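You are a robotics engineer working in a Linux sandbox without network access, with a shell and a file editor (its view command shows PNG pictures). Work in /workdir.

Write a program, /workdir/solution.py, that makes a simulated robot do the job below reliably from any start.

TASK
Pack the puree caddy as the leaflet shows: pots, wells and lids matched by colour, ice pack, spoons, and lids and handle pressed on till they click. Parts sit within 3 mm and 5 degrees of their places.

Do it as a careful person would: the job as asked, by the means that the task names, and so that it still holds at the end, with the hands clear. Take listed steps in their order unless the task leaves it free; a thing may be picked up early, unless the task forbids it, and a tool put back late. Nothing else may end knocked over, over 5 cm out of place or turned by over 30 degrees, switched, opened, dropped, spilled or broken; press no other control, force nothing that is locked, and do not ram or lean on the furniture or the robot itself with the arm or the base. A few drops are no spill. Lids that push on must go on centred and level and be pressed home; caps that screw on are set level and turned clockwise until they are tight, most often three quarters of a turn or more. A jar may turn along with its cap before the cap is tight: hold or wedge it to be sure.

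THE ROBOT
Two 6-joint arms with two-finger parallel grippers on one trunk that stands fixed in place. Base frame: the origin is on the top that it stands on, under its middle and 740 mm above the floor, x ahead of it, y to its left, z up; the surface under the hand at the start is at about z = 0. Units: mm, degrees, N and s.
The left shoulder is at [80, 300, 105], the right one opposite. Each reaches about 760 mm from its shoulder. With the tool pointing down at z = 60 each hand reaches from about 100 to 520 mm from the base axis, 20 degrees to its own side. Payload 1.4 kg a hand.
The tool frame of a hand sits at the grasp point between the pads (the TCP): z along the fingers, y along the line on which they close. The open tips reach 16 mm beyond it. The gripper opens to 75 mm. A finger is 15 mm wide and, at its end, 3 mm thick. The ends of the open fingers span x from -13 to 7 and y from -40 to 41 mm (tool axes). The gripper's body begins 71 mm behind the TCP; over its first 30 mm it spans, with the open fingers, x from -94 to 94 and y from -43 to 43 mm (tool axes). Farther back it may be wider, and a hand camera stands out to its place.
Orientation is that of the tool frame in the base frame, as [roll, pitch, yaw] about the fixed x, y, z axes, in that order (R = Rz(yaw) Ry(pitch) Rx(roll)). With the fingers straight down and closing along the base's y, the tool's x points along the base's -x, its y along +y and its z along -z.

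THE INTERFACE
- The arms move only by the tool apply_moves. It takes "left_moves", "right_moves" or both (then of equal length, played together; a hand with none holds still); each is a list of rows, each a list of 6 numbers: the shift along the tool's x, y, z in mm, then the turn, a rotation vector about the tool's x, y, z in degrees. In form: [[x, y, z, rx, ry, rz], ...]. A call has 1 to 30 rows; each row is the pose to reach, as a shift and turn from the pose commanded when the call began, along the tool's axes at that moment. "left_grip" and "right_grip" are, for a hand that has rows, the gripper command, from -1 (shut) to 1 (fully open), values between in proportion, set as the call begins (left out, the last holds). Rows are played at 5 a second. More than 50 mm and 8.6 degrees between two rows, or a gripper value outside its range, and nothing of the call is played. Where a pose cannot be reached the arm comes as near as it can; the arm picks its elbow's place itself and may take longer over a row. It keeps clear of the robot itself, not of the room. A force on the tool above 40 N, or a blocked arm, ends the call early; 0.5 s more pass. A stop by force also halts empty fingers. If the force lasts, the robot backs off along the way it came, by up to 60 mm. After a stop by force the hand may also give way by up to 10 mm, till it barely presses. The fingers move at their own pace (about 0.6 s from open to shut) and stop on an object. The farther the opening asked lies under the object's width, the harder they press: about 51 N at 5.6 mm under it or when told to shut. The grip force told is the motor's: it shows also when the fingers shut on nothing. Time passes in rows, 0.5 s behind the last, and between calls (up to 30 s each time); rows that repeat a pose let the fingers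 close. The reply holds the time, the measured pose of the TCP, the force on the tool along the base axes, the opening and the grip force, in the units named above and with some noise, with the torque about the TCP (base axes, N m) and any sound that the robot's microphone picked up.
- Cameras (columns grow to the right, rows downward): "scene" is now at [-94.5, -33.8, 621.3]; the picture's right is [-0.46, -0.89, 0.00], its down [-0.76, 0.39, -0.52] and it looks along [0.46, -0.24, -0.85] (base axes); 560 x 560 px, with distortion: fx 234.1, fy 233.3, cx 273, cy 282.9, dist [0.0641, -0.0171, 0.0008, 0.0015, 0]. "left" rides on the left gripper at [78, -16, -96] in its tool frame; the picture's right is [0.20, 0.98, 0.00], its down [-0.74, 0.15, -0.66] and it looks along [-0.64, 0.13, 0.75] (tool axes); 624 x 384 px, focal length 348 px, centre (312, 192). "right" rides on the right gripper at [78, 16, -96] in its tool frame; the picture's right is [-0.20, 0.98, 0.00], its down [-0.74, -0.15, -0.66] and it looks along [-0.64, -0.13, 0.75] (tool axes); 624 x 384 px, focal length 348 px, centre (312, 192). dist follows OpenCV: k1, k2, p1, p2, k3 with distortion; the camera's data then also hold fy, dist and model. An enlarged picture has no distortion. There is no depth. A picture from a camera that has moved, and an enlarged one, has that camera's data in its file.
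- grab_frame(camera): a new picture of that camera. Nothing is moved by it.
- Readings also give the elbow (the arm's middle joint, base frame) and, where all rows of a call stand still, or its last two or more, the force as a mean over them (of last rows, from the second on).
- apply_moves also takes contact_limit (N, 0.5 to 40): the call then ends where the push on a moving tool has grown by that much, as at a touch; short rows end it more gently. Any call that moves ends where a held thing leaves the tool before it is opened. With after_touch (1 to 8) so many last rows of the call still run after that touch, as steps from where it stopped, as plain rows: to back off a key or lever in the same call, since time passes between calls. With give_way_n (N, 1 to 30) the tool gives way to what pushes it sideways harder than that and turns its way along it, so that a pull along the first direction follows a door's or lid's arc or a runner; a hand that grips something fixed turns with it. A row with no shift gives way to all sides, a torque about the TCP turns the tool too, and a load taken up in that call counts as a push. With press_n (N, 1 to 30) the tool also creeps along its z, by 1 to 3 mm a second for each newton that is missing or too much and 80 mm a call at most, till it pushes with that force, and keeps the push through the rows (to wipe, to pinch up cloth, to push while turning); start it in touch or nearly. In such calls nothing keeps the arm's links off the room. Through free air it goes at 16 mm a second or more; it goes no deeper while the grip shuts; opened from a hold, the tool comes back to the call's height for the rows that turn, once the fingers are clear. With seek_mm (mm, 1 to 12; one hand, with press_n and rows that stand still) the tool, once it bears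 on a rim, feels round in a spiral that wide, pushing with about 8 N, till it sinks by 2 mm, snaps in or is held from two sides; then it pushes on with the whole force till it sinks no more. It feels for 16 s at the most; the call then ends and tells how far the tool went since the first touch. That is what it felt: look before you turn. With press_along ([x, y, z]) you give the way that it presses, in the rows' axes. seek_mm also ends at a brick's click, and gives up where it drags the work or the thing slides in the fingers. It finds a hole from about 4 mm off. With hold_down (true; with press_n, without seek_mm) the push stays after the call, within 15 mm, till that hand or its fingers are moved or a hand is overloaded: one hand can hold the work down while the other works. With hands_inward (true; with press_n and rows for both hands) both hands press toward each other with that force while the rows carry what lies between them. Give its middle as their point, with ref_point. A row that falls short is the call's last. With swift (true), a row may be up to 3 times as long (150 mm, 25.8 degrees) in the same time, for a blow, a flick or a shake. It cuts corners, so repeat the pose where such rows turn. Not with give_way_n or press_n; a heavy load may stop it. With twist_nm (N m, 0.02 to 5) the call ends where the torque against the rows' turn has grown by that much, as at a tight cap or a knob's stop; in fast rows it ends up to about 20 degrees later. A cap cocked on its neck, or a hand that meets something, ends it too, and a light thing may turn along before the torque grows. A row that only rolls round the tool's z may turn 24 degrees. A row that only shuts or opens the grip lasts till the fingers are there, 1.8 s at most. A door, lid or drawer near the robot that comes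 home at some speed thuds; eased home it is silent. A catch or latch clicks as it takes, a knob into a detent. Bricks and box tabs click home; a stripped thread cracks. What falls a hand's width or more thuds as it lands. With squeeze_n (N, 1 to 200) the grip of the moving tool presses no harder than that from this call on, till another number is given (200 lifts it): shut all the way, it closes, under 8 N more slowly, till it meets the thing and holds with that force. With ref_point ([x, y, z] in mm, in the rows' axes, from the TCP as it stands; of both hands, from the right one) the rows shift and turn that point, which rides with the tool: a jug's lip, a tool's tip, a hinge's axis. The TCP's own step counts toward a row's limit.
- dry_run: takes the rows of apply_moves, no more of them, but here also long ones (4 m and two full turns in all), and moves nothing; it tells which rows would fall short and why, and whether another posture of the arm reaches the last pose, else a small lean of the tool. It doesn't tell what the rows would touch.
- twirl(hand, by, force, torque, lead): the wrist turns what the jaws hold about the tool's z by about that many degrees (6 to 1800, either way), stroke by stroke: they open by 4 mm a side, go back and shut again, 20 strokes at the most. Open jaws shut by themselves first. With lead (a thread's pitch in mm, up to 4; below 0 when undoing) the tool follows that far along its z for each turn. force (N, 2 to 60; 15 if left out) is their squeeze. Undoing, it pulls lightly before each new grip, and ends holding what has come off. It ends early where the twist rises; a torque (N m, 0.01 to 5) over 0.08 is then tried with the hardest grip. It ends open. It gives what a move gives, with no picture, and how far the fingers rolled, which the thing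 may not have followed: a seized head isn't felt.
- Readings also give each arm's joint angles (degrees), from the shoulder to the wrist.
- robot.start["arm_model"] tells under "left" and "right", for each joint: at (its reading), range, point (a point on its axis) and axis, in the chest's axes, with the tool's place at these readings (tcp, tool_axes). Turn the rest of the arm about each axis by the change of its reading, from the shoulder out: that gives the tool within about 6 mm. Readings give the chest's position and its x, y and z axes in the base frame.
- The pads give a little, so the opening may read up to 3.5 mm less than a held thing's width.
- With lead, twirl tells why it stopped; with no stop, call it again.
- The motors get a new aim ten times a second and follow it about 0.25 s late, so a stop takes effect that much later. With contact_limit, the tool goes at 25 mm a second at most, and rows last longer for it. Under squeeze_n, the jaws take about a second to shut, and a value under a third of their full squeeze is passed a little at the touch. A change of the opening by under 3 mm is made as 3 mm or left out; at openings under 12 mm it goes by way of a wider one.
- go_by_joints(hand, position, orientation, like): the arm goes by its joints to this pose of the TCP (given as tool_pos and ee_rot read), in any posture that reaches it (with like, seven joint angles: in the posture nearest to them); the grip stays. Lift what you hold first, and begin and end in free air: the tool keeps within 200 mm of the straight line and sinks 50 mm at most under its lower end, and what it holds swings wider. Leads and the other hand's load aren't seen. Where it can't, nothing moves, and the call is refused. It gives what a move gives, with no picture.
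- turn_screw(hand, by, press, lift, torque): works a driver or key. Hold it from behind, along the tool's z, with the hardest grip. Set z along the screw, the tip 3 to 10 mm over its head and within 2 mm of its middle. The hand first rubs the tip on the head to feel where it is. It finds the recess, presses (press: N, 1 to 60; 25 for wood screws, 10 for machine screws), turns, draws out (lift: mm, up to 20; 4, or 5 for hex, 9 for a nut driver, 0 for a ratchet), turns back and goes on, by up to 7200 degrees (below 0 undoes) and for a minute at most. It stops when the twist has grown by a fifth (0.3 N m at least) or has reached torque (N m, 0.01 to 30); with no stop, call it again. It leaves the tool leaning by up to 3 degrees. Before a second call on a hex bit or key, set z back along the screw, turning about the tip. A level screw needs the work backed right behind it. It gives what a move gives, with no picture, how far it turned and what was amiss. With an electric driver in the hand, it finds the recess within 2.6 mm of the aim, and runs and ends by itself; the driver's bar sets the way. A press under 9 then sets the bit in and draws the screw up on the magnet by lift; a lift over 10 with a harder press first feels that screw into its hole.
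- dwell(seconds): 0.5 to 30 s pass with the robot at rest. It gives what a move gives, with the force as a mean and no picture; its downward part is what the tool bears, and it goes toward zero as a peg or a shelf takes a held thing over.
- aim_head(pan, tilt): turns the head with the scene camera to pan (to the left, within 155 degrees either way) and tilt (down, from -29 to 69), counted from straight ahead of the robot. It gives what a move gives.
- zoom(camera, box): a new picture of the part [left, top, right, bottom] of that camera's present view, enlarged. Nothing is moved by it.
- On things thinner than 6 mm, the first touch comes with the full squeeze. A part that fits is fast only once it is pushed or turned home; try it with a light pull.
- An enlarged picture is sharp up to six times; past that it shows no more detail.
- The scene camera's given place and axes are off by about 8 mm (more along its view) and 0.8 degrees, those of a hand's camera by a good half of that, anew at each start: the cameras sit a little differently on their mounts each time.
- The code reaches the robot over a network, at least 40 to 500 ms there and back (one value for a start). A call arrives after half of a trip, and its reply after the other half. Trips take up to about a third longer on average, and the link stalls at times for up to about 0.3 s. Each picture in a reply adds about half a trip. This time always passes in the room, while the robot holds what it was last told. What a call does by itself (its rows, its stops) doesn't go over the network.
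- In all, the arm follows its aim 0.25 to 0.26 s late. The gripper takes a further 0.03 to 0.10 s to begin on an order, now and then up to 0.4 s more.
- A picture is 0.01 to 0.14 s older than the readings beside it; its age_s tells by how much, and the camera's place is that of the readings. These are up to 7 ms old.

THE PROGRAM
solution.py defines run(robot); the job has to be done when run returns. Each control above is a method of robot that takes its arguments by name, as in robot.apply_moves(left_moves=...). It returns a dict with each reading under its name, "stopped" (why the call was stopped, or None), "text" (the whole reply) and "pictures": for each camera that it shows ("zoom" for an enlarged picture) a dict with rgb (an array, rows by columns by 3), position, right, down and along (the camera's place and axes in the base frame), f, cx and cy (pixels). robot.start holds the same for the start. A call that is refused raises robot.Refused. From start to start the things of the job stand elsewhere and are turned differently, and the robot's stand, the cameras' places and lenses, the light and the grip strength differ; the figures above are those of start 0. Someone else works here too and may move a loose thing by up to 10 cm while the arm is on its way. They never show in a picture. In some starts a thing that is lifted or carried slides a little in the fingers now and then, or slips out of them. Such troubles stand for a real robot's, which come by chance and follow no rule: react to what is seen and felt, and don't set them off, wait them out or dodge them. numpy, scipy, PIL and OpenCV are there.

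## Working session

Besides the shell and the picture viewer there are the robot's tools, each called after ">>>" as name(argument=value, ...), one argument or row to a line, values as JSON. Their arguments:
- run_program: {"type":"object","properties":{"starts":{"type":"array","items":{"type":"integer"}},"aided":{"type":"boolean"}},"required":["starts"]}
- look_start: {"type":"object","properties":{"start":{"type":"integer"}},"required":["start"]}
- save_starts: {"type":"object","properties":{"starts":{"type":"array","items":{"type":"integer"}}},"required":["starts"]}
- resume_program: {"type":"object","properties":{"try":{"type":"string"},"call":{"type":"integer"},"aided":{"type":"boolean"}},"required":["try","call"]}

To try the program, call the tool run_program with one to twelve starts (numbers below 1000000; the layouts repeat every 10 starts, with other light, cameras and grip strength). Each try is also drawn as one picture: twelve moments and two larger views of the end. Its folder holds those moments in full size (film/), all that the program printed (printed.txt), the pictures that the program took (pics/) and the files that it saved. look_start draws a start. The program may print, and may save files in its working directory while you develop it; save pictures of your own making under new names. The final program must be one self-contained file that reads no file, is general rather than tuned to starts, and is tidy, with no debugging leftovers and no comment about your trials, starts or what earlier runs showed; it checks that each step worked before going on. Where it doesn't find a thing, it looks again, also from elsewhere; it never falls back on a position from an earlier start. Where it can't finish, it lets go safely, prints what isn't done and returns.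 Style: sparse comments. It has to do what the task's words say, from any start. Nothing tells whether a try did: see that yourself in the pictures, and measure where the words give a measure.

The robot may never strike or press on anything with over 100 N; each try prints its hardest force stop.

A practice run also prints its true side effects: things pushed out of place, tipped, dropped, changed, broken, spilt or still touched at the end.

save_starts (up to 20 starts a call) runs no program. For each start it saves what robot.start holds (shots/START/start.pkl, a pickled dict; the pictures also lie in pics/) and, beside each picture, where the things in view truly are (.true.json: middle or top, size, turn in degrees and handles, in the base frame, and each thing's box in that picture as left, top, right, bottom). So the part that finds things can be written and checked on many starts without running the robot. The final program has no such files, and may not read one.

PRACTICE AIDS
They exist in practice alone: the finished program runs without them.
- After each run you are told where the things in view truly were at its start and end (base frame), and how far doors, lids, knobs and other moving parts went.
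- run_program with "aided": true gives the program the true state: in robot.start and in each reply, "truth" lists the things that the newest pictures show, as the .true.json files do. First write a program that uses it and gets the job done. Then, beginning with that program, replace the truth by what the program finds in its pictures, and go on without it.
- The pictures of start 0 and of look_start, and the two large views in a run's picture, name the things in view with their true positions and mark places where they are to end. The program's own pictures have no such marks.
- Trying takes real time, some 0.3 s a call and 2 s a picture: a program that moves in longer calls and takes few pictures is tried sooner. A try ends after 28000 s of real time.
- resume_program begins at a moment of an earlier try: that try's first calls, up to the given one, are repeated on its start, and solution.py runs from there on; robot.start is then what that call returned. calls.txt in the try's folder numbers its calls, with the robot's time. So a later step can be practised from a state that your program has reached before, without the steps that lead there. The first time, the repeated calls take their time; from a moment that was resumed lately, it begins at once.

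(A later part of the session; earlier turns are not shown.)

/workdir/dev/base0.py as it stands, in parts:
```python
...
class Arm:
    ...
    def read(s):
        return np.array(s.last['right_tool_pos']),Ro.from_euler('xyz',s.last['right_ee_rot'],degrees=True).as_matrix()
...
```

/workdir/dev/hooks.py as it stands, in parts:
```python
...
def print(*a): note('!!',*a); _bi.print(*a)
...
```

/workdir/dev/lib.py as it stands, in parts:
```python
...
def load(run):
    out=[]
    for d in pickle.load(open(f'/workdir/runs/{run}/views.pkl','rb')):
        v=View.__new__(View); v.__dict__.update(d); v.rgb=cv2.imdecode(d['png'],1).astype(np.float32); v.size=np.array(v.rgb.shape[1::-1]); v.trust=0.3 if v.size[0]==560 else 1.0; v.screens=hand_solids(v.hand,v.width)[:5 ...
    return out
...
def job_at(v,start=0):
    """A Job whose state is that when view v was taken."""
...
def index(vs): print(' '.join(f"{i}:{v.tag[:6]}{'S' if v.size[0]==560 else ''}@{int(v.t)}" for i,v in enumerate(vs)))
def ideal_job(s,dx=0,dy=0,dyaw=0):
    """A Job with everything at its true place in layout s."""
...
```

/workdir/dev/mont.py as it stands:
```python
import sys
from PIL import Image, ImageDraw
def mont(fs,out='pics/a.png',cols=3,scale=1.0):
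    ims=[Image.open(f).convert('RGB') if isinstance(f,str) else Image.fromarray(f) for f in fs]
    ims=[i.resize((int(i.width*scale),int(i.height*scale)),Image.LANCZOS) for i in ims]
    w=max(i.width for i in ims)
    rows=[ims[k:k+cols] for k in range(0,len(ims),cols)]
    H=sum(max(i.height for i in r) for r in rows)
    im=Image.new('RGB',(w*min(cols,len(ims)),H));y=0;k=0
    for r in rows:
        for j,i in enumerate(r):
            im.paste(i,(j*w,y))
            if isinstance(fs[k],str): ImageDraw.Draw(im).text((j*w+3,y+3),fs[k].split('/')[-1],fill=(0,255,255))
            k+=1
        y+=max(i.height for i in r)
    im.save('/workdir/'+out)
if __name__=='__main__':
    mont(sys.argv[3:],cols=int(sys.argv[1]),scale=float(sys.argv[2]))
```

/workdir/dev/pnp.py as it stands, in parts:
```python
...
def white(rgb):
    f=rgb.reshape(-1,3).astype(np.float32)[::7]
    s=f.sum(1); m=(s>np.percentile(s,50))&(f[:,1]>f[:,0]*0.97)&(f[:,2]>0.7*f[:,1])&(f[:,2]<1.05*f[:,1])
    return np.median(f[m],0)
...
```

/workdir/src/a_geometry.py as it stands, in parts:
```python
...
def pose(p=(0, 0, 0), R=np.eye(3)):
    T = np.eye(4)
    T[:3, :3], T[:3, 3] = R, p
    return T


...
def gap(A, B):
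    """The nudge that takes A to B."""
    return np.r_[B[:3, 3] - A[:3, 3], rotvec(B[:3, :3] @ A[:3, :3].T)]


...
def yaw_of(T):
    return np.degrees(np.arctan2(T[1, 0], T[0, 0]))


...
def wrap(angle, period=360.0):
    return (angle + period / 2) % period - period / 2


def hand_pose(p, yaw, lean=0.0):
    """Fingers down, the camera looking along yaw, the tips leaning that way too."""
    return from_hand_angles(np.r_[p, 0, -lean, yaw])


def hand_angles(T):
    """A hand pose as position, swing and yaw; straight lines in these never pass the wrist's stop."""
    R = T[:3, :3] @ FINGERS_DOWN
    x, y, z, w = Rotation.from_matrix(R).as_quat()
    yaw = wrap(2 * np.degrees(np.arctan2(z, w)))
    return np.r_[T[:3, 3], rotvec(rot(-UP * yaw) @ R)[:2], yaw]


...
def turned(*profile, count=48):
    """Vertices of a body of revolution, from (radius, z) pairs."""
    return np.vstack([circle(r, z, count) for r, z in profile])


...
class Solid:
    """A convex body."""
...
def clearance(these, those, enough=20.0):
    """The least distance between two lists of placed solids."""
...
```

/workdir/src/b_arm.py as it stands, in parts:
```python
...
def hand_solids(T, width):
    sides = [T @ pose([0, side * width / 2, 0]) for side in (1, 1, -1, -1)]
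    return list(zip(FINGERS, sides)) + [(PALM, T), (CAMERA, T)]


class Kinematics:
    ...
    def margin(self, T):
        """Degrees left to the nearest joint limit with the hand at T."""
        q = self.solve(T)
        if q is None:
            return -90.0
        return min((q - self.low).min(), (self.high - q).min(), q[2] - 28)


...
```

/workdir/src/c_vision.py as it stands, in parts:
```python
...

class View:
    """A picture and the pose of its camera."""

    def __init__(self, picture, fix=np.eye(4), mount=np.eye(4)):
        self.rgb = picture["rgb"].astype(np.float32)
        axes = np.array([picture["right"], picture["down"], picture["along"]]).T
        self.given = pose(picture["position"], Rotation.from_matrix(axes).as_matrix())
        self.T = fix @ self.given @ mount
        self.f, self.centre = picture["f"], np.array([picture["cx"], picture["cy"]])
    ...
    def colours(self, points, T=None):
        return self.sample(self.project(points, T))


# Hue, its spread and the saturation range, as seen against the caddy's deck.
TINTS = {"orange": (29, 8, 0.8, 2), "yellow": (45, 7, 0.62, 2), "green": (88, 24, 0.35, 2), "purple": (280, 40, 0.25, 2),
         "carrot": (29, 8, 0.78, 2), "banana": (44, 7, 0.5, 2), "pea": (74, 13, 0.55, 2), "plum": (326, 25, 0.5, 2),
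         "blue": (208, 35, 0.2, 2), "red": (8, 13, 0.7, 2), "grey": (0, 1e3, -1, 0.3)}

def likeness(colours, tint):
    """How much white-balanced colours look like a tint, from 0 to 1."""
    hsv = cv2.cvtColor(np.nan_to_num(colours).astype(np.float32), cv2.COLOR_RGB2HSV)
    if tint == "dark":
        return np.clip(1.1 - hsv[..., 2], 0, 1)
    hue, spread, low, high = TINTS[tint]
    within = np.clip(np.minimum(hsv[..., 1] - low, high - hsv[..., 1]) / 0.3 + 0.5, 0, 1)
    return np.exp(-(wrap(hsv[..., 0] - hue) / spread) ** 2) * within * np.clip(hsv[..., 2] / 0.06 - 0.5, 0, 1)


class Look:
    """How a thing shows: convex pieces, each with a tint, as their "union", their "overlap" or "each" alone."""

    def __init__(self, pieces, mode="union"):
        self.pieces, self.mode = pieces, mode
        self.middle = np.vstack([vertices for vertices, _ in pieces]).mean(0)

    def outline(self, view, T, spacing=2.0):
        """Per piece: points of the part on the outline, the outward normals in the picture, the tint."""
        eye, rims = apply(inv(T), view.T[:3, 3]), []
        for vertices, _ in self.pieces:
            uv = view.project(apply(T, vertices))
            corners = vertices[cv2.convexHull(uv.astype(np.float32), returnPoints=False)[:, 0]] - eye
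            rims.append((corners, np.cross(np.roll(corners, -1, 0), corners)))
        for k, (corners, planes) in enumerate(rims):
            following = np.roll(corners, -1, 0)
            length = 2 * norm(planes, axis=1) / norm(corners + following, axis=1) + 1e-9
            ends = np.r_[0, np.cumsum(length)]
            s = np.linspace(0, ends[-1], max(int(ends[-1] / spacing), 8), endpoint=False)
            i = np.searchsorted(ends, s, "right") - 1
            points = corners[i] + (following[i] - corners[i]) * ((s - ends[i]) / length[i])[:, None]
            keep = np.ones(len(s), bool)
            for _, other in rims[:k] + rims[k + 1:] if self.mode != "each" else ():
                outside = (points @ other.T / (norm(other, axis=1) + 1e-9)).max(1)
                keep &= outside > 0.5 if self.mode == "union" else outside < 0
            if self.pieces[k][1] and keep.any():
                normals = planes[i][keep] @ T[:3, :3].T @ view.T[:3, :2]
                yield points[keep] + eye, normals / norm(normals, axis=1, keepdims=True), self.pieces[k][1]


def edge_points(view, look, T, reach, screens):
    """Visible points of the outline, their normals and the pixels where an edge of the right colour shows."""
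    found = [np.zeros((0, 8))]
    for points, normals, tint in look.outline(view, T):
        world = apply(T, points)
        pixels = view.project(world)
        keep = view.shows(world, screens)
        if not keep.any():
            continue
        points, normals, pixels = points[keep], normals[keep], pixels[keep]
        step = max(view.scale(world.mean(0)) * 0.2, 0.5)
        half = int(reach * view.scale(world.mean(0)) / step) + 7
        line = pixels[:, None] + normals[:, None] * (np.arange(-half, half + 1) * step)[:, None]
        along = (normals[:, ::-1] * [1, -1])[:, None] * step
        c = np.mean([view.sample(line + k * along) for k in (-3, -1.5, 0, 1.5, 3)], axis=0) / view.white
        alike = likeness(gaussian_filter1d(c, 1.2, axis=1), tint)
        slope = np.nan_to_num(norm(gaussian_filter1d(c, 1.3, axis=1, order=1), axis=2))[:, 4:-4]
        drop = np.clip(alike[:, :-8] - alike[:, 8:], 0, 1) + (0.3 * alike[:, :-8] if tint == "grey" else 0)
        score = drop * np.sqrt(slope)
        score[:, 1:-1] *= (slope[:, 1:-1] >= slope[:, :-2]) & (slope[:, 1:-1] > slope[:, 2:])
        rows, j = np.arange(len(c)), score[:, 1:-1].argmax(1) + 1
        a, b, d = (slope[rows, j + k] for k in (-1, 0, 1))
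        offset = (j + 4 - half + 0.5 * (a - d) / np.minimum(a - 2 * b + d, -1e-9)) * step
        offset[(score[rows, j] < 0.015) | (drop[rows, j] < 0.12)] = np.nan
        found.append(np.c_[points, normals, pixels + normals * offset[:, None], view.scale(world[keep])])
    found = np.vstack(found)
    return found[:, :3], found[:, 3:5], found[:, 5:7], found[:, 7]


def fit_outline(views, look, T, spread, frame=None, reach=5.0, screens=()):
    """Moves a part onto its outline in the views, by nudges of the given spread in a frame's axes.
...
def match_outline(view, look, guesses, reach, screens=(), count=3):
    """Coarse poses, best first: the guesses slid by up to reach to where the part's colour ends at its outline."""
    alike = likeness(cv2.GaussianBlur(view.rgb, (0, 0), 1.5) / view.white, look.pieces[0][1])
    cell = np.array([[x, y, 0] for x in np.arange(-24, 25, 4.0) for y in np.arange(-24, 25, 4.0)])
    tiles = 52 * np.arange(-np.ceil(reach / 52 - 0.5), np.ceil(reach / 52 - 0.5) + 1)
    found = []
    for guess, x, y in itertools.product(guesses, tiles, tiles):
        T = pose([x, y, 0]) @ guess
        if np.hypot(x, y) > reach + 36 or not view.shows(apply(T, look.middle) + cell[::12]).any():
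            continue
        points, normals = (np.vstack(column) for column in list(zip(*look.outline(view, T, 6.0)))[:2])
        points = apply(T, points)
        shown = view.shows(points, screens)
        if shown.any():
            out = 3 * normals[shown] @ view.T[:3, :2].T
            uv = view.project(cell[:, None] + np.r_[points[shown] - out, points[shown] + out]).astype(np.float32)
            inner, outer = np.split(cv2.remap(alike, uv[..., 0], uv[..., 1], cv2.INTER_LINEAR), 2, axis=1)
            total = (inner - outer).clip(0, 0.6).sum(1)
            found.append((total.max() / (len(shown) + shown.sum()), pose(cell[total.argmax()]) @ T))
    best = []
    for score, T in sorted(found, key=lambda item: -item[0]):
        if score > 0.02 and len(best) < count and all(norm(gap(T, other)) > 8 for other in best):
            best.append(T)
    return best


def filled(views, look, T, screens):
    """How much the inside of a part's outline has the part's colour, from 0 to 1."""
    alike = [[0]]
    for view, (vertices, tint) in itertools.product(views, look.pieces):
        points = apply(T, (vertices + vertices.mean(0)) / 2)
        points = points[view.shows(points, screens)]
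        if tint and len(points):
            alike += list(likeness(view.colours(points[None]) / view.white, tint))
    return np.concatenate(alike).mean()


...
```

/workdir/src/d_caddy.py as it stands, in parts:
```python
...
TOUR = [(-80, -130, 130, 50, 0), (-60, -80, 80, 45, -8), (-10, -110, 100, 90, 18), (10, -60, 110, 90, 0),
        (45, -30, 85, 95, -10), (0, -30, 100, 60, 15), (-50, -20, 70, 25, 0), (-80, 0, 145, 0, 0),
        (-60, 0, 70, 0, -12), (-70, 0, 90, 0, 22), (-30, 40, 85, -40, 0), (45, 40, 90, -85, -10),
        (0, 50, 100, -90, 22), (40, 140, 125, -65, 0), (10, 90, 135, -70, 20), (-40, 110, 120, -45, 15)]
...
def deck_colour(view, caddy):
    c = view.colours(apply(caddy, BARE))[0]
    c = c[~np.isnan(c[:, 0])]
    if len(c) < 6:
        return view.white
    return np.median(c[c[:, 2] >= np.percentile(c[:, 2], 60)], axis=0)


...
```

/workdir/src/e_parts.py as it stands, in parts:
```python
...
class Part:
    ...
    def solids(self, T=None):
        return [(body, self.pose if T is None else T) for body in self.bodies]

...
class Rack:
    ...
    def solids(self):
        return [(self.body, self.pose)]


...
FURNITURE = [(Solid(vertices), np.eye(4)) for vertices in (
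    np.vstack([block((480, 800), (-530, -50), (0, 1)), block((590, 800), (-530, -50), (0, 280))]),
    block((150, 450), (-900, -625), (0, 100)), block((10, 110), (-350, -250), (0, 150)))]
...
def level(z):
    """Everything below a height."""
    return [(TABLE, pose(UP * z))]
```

View /workdir/pics/a.png

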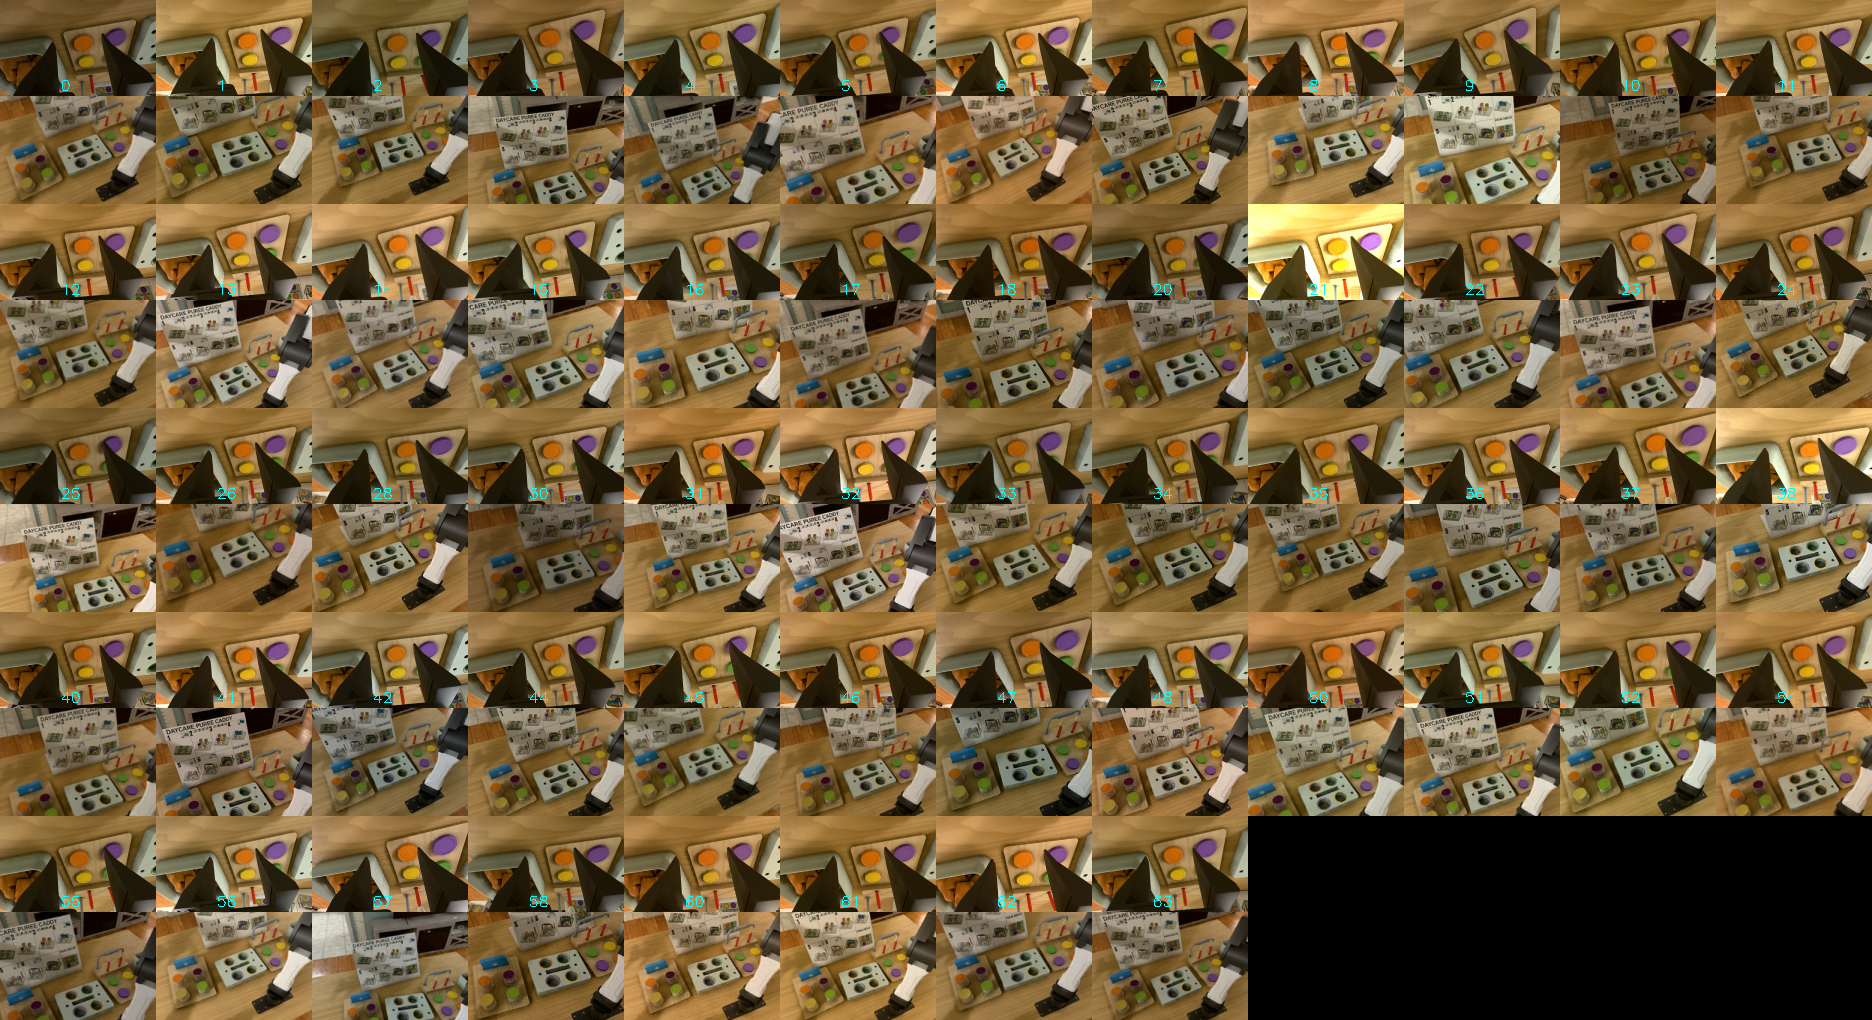

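```bash
cd /workdir; python3 - <<'E'
import re
def sub(f,a,b,n=1):
    s=open(f).read(); assert s.count(a)>=1,(f,a); open(f,'w').write(s.replace(a,b) if n==0 else s.replace(a,b,n))
f='src/c_vision.py'
s=open(f).read()
i=s.index('# Hue, its spread'); j=s.index('class Look:')
tints=s[i:s.index('def likeness')]
s=s[:i].rstrip('\n')+'''

    def likeness(self, colours, tint):
        """How much colours of this picture look like a tint, from 0 to 1."""
        hue, saturation, value = cv2.split(cv2.cvtColor(np.nan_to_num(colours / self.white).astype(np.float32), cv2.COLOR_RGB2HSV))
        if tint == "dark":
            return np.clip(1.1 - value, 0, 1)
        wanted, spread, low, high = TINTS[tint]
        burnt = (colours[..., 0] > 245) & (hue < 90)  # overexposed red reads too yellow
        hue = np.where(burnt, np.clip(wanted, hue * min(1, 200 / self.white[0]), hue), hue)
        within = np.clip(np.minimum(saturation - low, high - saturation) / 0.3 + 0.5, 0, 1)
        return np.exp(-(wrap(hue - wanted) / spread) ** 2) * within * np.clip(value / 0.06 - 0.5, 0, 1)


'''+s[j:]
s=s.replace('class View:',tints+'class View:')
open(f,'w').write(s)
sub(f,'''axis=0) / view.white
        alike = likeness(gaussian_filter1d(c, 1.2, axis=1), tint)
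        slope = np.nan_to_num(norm(gaussian_filter1d(c, 1.3, axis=1, order=1), axis=2))''','''axis=0)
        alike = view.likeness(gaussian_filter1d(c, 1.2, axis=1), tint)
        slope = np.nan_to_num(norm(gaussian_filter1d(c / view.white, 1.3, axis=1, order=1), axis=2))''')
sub(f,"likeness(cv2.GaussianBlur(view.rgb, (0, 0), 1.5) / view.white,","view.likeness(cv2.GaussianBlur(view.rgb, (0, 0), 1.5),")
sub(f,"list(likeness(view.colours(points[None]) / view.white, tint))","list(view.likeness(view.colours(points[None]), tint))")
sub('src/d_caddy.py','''    return np.median(c[c[:, 2] >= np.percentile(c[:, 2], 60)], axis=0)
''','''    white = np.median(c[c[:, 2] >= np.percentile(c[:, 2], 60)], axis=0)
    return np.where(white > 250, 255 + 15 * (white > 250).sum(), white)
''')
E
cd dev; cat > t.py <<'E'
from lib import *
for run in ['014_start21','014_start7','014_start8','014_start2','014_start24']:
    vs=load(run); print(run); st=int(run.split('start')[1])
    for k,v in enumerate(vs):
        if v.size[0]==560 or v.carried or v.tag not in('pick','check_round'): continue
        if run!='014_start21' and v.tag!='pick': continue
        if v.white.min()>250: v.white=np.full(3,300.)
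        j=job_at(v,st); p=j.P[v.part]
        if p.pose is None: continue
        out=[]
        for dz in (0,-2.5):
            T,sh,ln=fit_outline([v],p.look,p.pose,[6,6,.7,0,0,4*(len(p.turns)>1)],screens=j.sight.solids(p)+level(p.pose[2,3]+p.sunk+dz))
            out+=[gap(p.pose,T)[[0,1,2,5]].round(1),round(sh,2),ln]
        print(k,v.tag[:5],v.part[:10].ljust(10),*out)
        if run=='014_start21' and k>135: break
E
python3 t.py
```

```text
014_start21
33 check carrot pot [ 1.1 -0.3 -1.4  0. ] 0.97 116.0 [ 1.1 -0.3 -1.4  0. ] 0.97 116.0
35 pick carrot pot [ 0.9 -0.6 -0.9  0. ] 0.72 82.0 [ 0.9 -0.6 -0.9  0. ] 0.72 82.0
42 check pea pot    [ 0.2 -0.2 -0.9  0. ] 0.98 128.0 [ 0.2 -0.2 -0.9  0. ] 0.98 128.0
44 pick pea pot    [ 0.7  0.3 -0.3  0. ] 0.98 120.0 [ 0.7  0.3 -0.3  0. ] 0.98 120.0
51 check plum pot   [ 0.6  0.6 -0.6  0. ] 1.0 128.0 [ 0.6  0.6 -0.6  0. ] 1.0 128.0
53 check plum pot   [ 0.1  0.3 -0.4  0. ] 1.0 128.0 [ 0.1  0.3 -0.4  0. ] 1.0 128.0
55 pick plum pot   [-0.3  0.3  0.8  0. ] 0.77 92.0 [-0.3  0.3  0.8  0. ] 0.77 92.0
62 check banana pot [-0.2  0.4 -1.4  0. ] 0.98 128.0 [-0.2  0.4 -1.4  0. ] 0.98 128.0
72 check banana pot [ 0.5 -0.  -1.5  0. ] 0.97 126.0 [ 0.5 -0.  -1.5  0. ] 0.97 126.0
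78 check banana pot [ 2.2 -0.1 -1.3  0. ] 1.0 130.0 [ 2.2 -0.1 -1.3  0. ] 1.0 130.0
88 check banana pot [ 0.9  0.3 -1.1  0. ] 1.0 130.0 [ 0.9  0.3 -1.1  0. ] 1.0 130.0
98 check banana pot [ 0.7  0.3 -1.4  0. ] 1.0 130.0 [ 0.7  0.3 -1.4  0. ] 1.0 130.0
108 check banana pot [-0.1  0.4 -1.5  0. ] 1.0 130.0 [-0.1  0.4 -1.5  0. ] 1.0 130.0
114 check banana pot [ 1.5 -0.  -1.2  0. ] 1.0 126.0 [ 1.5 -0.  -1.2  0. ] 1.0 126.0
116 pick banana pot [ 0.8 -0.5 -0.3  0. ] 0.95 114.0 [ 0.8 -0.5 -0.3  0. ] 0.95 114.0
123 check banana pot [-1.  -0.4 -0.9  0. ] 0.92 122.0 [-1.  -0.4 -0.9  0. ] 0.92 122.0
129 check banana pot [ 0.2 -0.5 -0.   0. ] 0.46 60.0 [ 0.2 -0.5 -0.   0. ] 0.46 60.0
139 check banana pot [ 0.6 -0.5 -0.   0. ] 0.42 56.0 [ 0.6 -0.5 -0.   0. ] 0.42 56.0
014_start7
36 pick carrot pot [ 1.3 -0.8 -0.1  0. ] 0.71 80.0 [ 1.3 -0.8 -0.1  0. ] 0.71 80.0
45 pick pea pot    [ 0.4 -0.1 -0.2  0. ] 1.0 120.0 [ 0.4 -0.1 -0.2  0. ] 1.0 120.0
54 pick plum pot   [-0.5  1.1  0.6  0. ] 0.79 96.0 [-0.5  1.1  0.6  0. ] 0.79 96.0
63 pick banana pot [ 1.2 -0.5  0.4  0. ] 0.83 96.0 [ 1.2 -0.5  0.4  0. ] 0.83 96.0
72 pick banana pot [-1.2  1.   0.2  0. ] 0.98 118.0 [-1.2  1.   0.2  0. ] 0.98 118.0
83 pick orange lid [0.3 0.3 0.  0. ] 0.94 96.0 [0.2 0.4 0.1 0. ] 0.98 162.0
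94 pick green lid  [ 0.6  0.4 -0.5  0. ] 0.98 92.0 [ 0.9  0.3 -0.6  0. ] 0.99 154.0
103 pick purple lid [-0.2 -1.1 -0.1  0. ] 0.94 98.0 [-0.3 -0.9  0.   0. ] 0.93 158.0
112 pick yellow lid [-3.   0.4 -0.2  0. ] 0.58 56.0 [-1.2 -0.8 -0.7  0. ] 0.51 80.0
117 pick yellow lid [0.8 0.3 0.  0. ] 0.96 88.0 [0.8 0.4 0.  0. ] 0.97 148.0
126 pick ice pack   [-0.7  1.3  0.   2. ] 0.69 96.0 [-0.7  1.3  0.   2. ] 0.68 96.0
135 pick far spoon  [-0.2 -2.1 -0.   0. ] 0.94 88.0 [-0.2 -2.1 -0.   0. ] 0.94 88.0
144 pick near spoon [-0.2 -1.8 -0.1  0. ] 0.95 80.0 [-0.2 -1.8 -0.1  0. ] 0.95 80.0
153 pick handle     [ 0.3  0.9 -0.4  0.3] 0.54 90.0 [ 0.3  0.9 -0.4  0.3] 0.54 90.0
156 pick handle     [ 0.5  1.5 -0.3  0.2] 0.52 92.0 [ 0.5  1.5 -0.3  0.2] 0.52 92.0
159 pick handle     [ 0.5  0.8 -0.4  0.2] 0.56 94.0 [ 0.5  0.8 -0.4  0.2] 0.56 94.0
162 pick handle     [-0.   0.7 -0.3  0. ] 0.52 88.0 [-0.   0.7 -0.3  0. ] 0.52 88.0
014_start8
36 pick carrot pot [ 1.6 -0.7  0.1  0. ] 0.67 74.0 [ 1.6 -0.7  0.1  0. ] 0.67 74.0
45 pick pea pot    [ 1.8 -0.6 -0.1  0. ] 1.0 122.0 [ 1.8 -0.6 -0.1  0. ] 1.0 122.0
54 pick plum pot   [ 0.6 -0.6  0.4  0. ] 0.85 102.0 [ 0.6 -0.6  0.4  0. ] 0.85 102.0
63 pick banana pot [ 0.6 -0.3  0.2  0. ] 0.8 94.0 [ 0.6 -0.3  0.2  0. ] 0.8 94.0
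72 pick orange lid [0.6 0.2 0.4 0. ] 0.94 98.0 [0.3 0.5 0.7 0. ] 0.95 162.0
83 pick green lid  [ 0.7 -0.  -0.3  0. ] 0.93 86.0 [ 0.8 -0.  -0.3  0. ] 0.94 146.0
92 pick purple lid [ 1.4 -0.7 -0.1  0. ] 0.96 100.0 [ 0.9 -0.   0.5  0. ] 0.94 160.0
103 pick yellow lid [-0.1  1.   0.   0. ] 0.98 90.0 [-0.2  1.   0.1  0. ] 0.97 148.0
112 pick ice pack   [-0.1  1.2 -0.   1.3] 0.93 86.0 [-0.1  1.2 -0.   1.3] 0.91 86.0
121 pick far spoon  [-0.3 -2.8  0.1  0. ] 0.92 90.0 [-0.3 -2.7  0.1  0. ] 0.92 92.0
130 pick near spoon [-0.7 -2.6 -0.   0. ] 0.91 84.0 [-0.7 -2.6 -0.   0. ] 0.91 86.0
139 pick handle     [ 0.3 -3.   0.4  0.2] 0.84 128.0 [ 0.3 -3.   0.4  0.2] 0.84 128.0
014_start2
36 pick carrot pot [ 0.5 -0.3  0.4  0. ] 0.78 92.0 [ 0.5 -0.3  0.4  0. ] 0.78 92.0
45 pick pea pot    [ 0.6  0.4 -0.1  0. ] 1.0 118.0 [ 0.6  0.4 -0.1  0. ] 1.0 118.0
54 pick plum pot   [ 0.8 -1.1  1.2  0. ] 0.78 92.0 [ 0.8 -1.1  1.2  0. ] 0.78 92.0
63 pick banana pot [ 0.9 -0.5  0.3  0. ] 0.98 120.0 [ 0.9 -0.5  0.3  0. ] 0.98 120.0
72 pick orange lid [-1.2  0.5  0.5  0. ] 1.0 102.0 [-1.4  0.6  0.7  0. ] 1.0 166.0
83 pick green lid  [ 0.6 -0.1 -0.1  0. ] 1.0 94.0 [ 0.8 -0.1 -0.1  0. ] 1.0 156.0
92 pick purple lid [1.  0.6 0.2 0. ] 1.0 104.0 [0.8 1.1 0.6 0. ] 0.96 164.0
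101 pick yellow lid [ 1.   0.6 -0.2  0. ] 1.0 90.0 [ 1.3  0.5 -0.2  0. ] 1.0 148.0
110 pick ice pack   [-0.2  0.6 -0.2 -0. ] 0.71 92.0 [-0.2  0.6 -0.2 -0. ] 0.69 92.0
119 pick far spoon  [-0.1 -1.6 -0.1  0. ] 0.91 86.0 [-0.1 -1.6 -0.1  0. ] 0.92 90.0
128 pick near spoon [-0.1 -1.6 -0.1  0. ] 0.95 80.0 [-0.1 -1.6 -0.1  0. ] 0.95 80.0
137 pick handle     [-0.3 -1.8 -0.4 -0.2] 0.79 124.0 [-0.3 -1.8 -0.4 -0.2] 0.79 124.0
014_start24
35 pick carrot pot [ 1.4 -0.9 -0.4  0. ] 0.81 94.0 [ 1.4 -0.9 -0.4  0. ] 0.81 94.0
44 pick pea pot    [ 1.2 -0.5 -0.6  0. ] 1.0 122.0 [ 1.2 -0.5 -0.6  0. ] 1.0 122.0
53 pick plum pot   [ 0.4 -0.1  0.5  0. ] 0.74 90.0 [ 0.4 -0.1  0.5  0. ] 0.74 90.0
62 pick banana pot [ 2.3 -0.6  0.1  0. ] 1.0 120.0 [ 2.3 -0.6  0.1  0. ] 1.0 120.0
71 pick orange lid [ 0.5  0.8 -0.4  0. ] 0.96 104.0 [ 0.6  0.7 -0.5  0. ] 0.98 166.0
80 pick green lid  [-0.5 -0.1  0.3  0. ] 0.98 94.0 [-0.  -0.2  0.2  0. ] 0.99 152.0
89 pick purple lid [ 0.4 -0.6 -0.4  0. ] 0.9 94.0 [ 0.4 -0.6 -0.4  0. ] 0.95 162.0
98 pick yellow lid [ 0.2  0.3 -0.6  0. ] 0.98 88.0 [ 0.7  0.1 -0.8  0. ] 0.96 148.0
107 pick ice pack   [1.2 1.1 0.1 0.2] 0.51 70.0 [1.2 1.1 0.1 0.2] 0.51 70.0
110 pick ice pack   [-0.2  1.3 -0.4  0.3] 0.6 82.0 [-0.2  1.3 -0.4  0.3] 0.59 82.0
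119 pick far spoon  [ 0.5  0.3 -0.1  0. ] 0.93 82.0 [ 0.5  0.3 -0.1  0. ] 0.93 82.0
128 pick near spoon [-1.  -0.9 -0.1  0. ] 0.95 74.0 [-1.  -0.9 -0.1  0. ] 0.95 76.0
137 pick handle     [-0.6 -1.7 -0.7  0.1] 0.78 132.0 [-0.6 -1.7 -0.7  0.1] 0.78 132.0
```

```bash
cd /workdir/dev; cat > an2.py <<'E'
from lib import *
D=pickle.load(open('/workdir/runs/016_start6/dry.pkl','rb'))
bad=np.array(["robot's body" in t for T,t in D])
X=np.array([hand_angles(T) for T,t in D]); r=norm(X[:,:2]-[60,-300],axis=1)
near=np.flatnonzero((r<180)&(r>70))
def cl(sol): return np.array([clearance(hand_solids(D[i][0],60),sol,40) for i in near])
for r0,h in itertools.product((35,45,55),(110,125,140)):
    d=cl([(Solid(turned((r0,0),(r0,h),count=16)+[60,-300,0]),np.eye(4))]); b=bad[near]
    print(r0,h,'bad',b.sum(),[(t,int((d[b]>t).sum()),int((d[~b]<=t).sum())) for t in (2.5,7,12,18)])
for s in range(10):
    j=ideal_job(s); S=j.sight; out=[]
    for x,y,z,yaw,lean in TOUR:
        T=hand_pose(S.caddy[:3,3]*[1,1,0]+[x,y,z],yaw,lean); m=j.arm.kin.margin(T); c=clearance(hand_solids(T,75),S.solids()+FURNITURE)
        if m<3 or c<15: out.append(((x,y,z,yaw,lean),round(m),round(c)))
    print(s,S.caddy[:2,3],round(yaw_of(S.caddy)),out)
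E
python3 an2.py
```

```text
35 110 bad 188 [(2.5, 145, 0), (7, 133, 0), (12, 114, 0), (18, 95, 0)]
35 125 bad 188 [(2.5, 125, 0), (7, 106, 0), (12, 88, 0), (18, 67, 3)]
35 140 bad 188 [(2.5, 109, 0), (7, 87, 3), (12, 71, 5), (18, 49, 14)]
45 110 bad 188 [(2.5, 124, 0), (7, 110, 0), (12, 86, 0), (18, 64, 7)]
45 125 bad 188 [(2.5, 100, 0), (7, 83, 1), (12, 61, 5), (18, 39, 20)]
45 140 bad 188 [(2.5, 80, 2), (7, 60, 9), (12, 40, 21), (18, 22, 42)]
55 110 bad 188 [(2.5, 97, 0), (7, 83, 4), (12, 58, 9), (18, 41, 27)]
55 125 bad 188 [(2.5, 72, 2), (7, 49, 8), (12, 34, 26), (18, 22, 62)]
55 140 bad 188 [(2.5, 50, 13), (7, 32, 27), (12, 18, 60), (18, 10, 88)]
0 [ 284. -241.] -91 [((-70, 0, 90, 0, 22), 29, 8), ((0, 50, 100, -90, 22), -4, 20), ((10, 90, 135, -70, 20), 3, 20)]
1 [ 279. -237.] -95 [((-50, -20, 70, 25, 0), 23, 14), ((-70, 0, 90, 0, 22), 29, 12), ((0, 50, 100, -90, 22), -5, 20), ((10, 90, 135, -70, 20), 2, 20)]
2 [ 288. -231.] -93 [((0, 50, 100, -90, 22), -5, 20), ((10, 90, 135, -70, 20), 2, 20)]
3 [ 266. -226.] -88 [((-50, -20, 70, 25, 0), 23, 7), ((0, 50, 100, -90, 22), -9, 20), ((10, 90, 135, -70, 20), 1, 20)]
4 [ 262. -242.] -89 [((-50, -20, 70, 25, 0), 22, 7), ((-70, 0, 90, 0, 22), 25, 7), ((0, 50, 100, -90, 22), -6, 20), ((10, 90, 135, -70, 20), 2, 20)]
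5 [ 284. -240.] -93 [((-70, 0, 90, 0, 22), 29, 9), ((0, 50, 100, -90, 22), -4, 20), ((10, 90, 135, -70, 20), 3, 20)]
6 [ 293. -243.] -90 [((-70, 0, 90, 0, 22), 31, 6), ((0, 50, 100, -90, 22), -2, 20)]
7 [ 290. -225.] -96 [((0, 50, 100, -90, 22), -6, 20), ((10, 90, 135, -70, 20), 2, 20)]
8 [ 288. -237.] -95 [((-70, 0, 90, 0, 22), 30, 12), ((0, 50, 100, -90, 22), -4, 20), ((10, 90, 135, -70, 20), 3, 20)]
9 [ 281. -231.] -87 [((0, 50, 100, -90, 22), -6, 20), ((10, 90, 135, -70, 20), 2, 20)]
```

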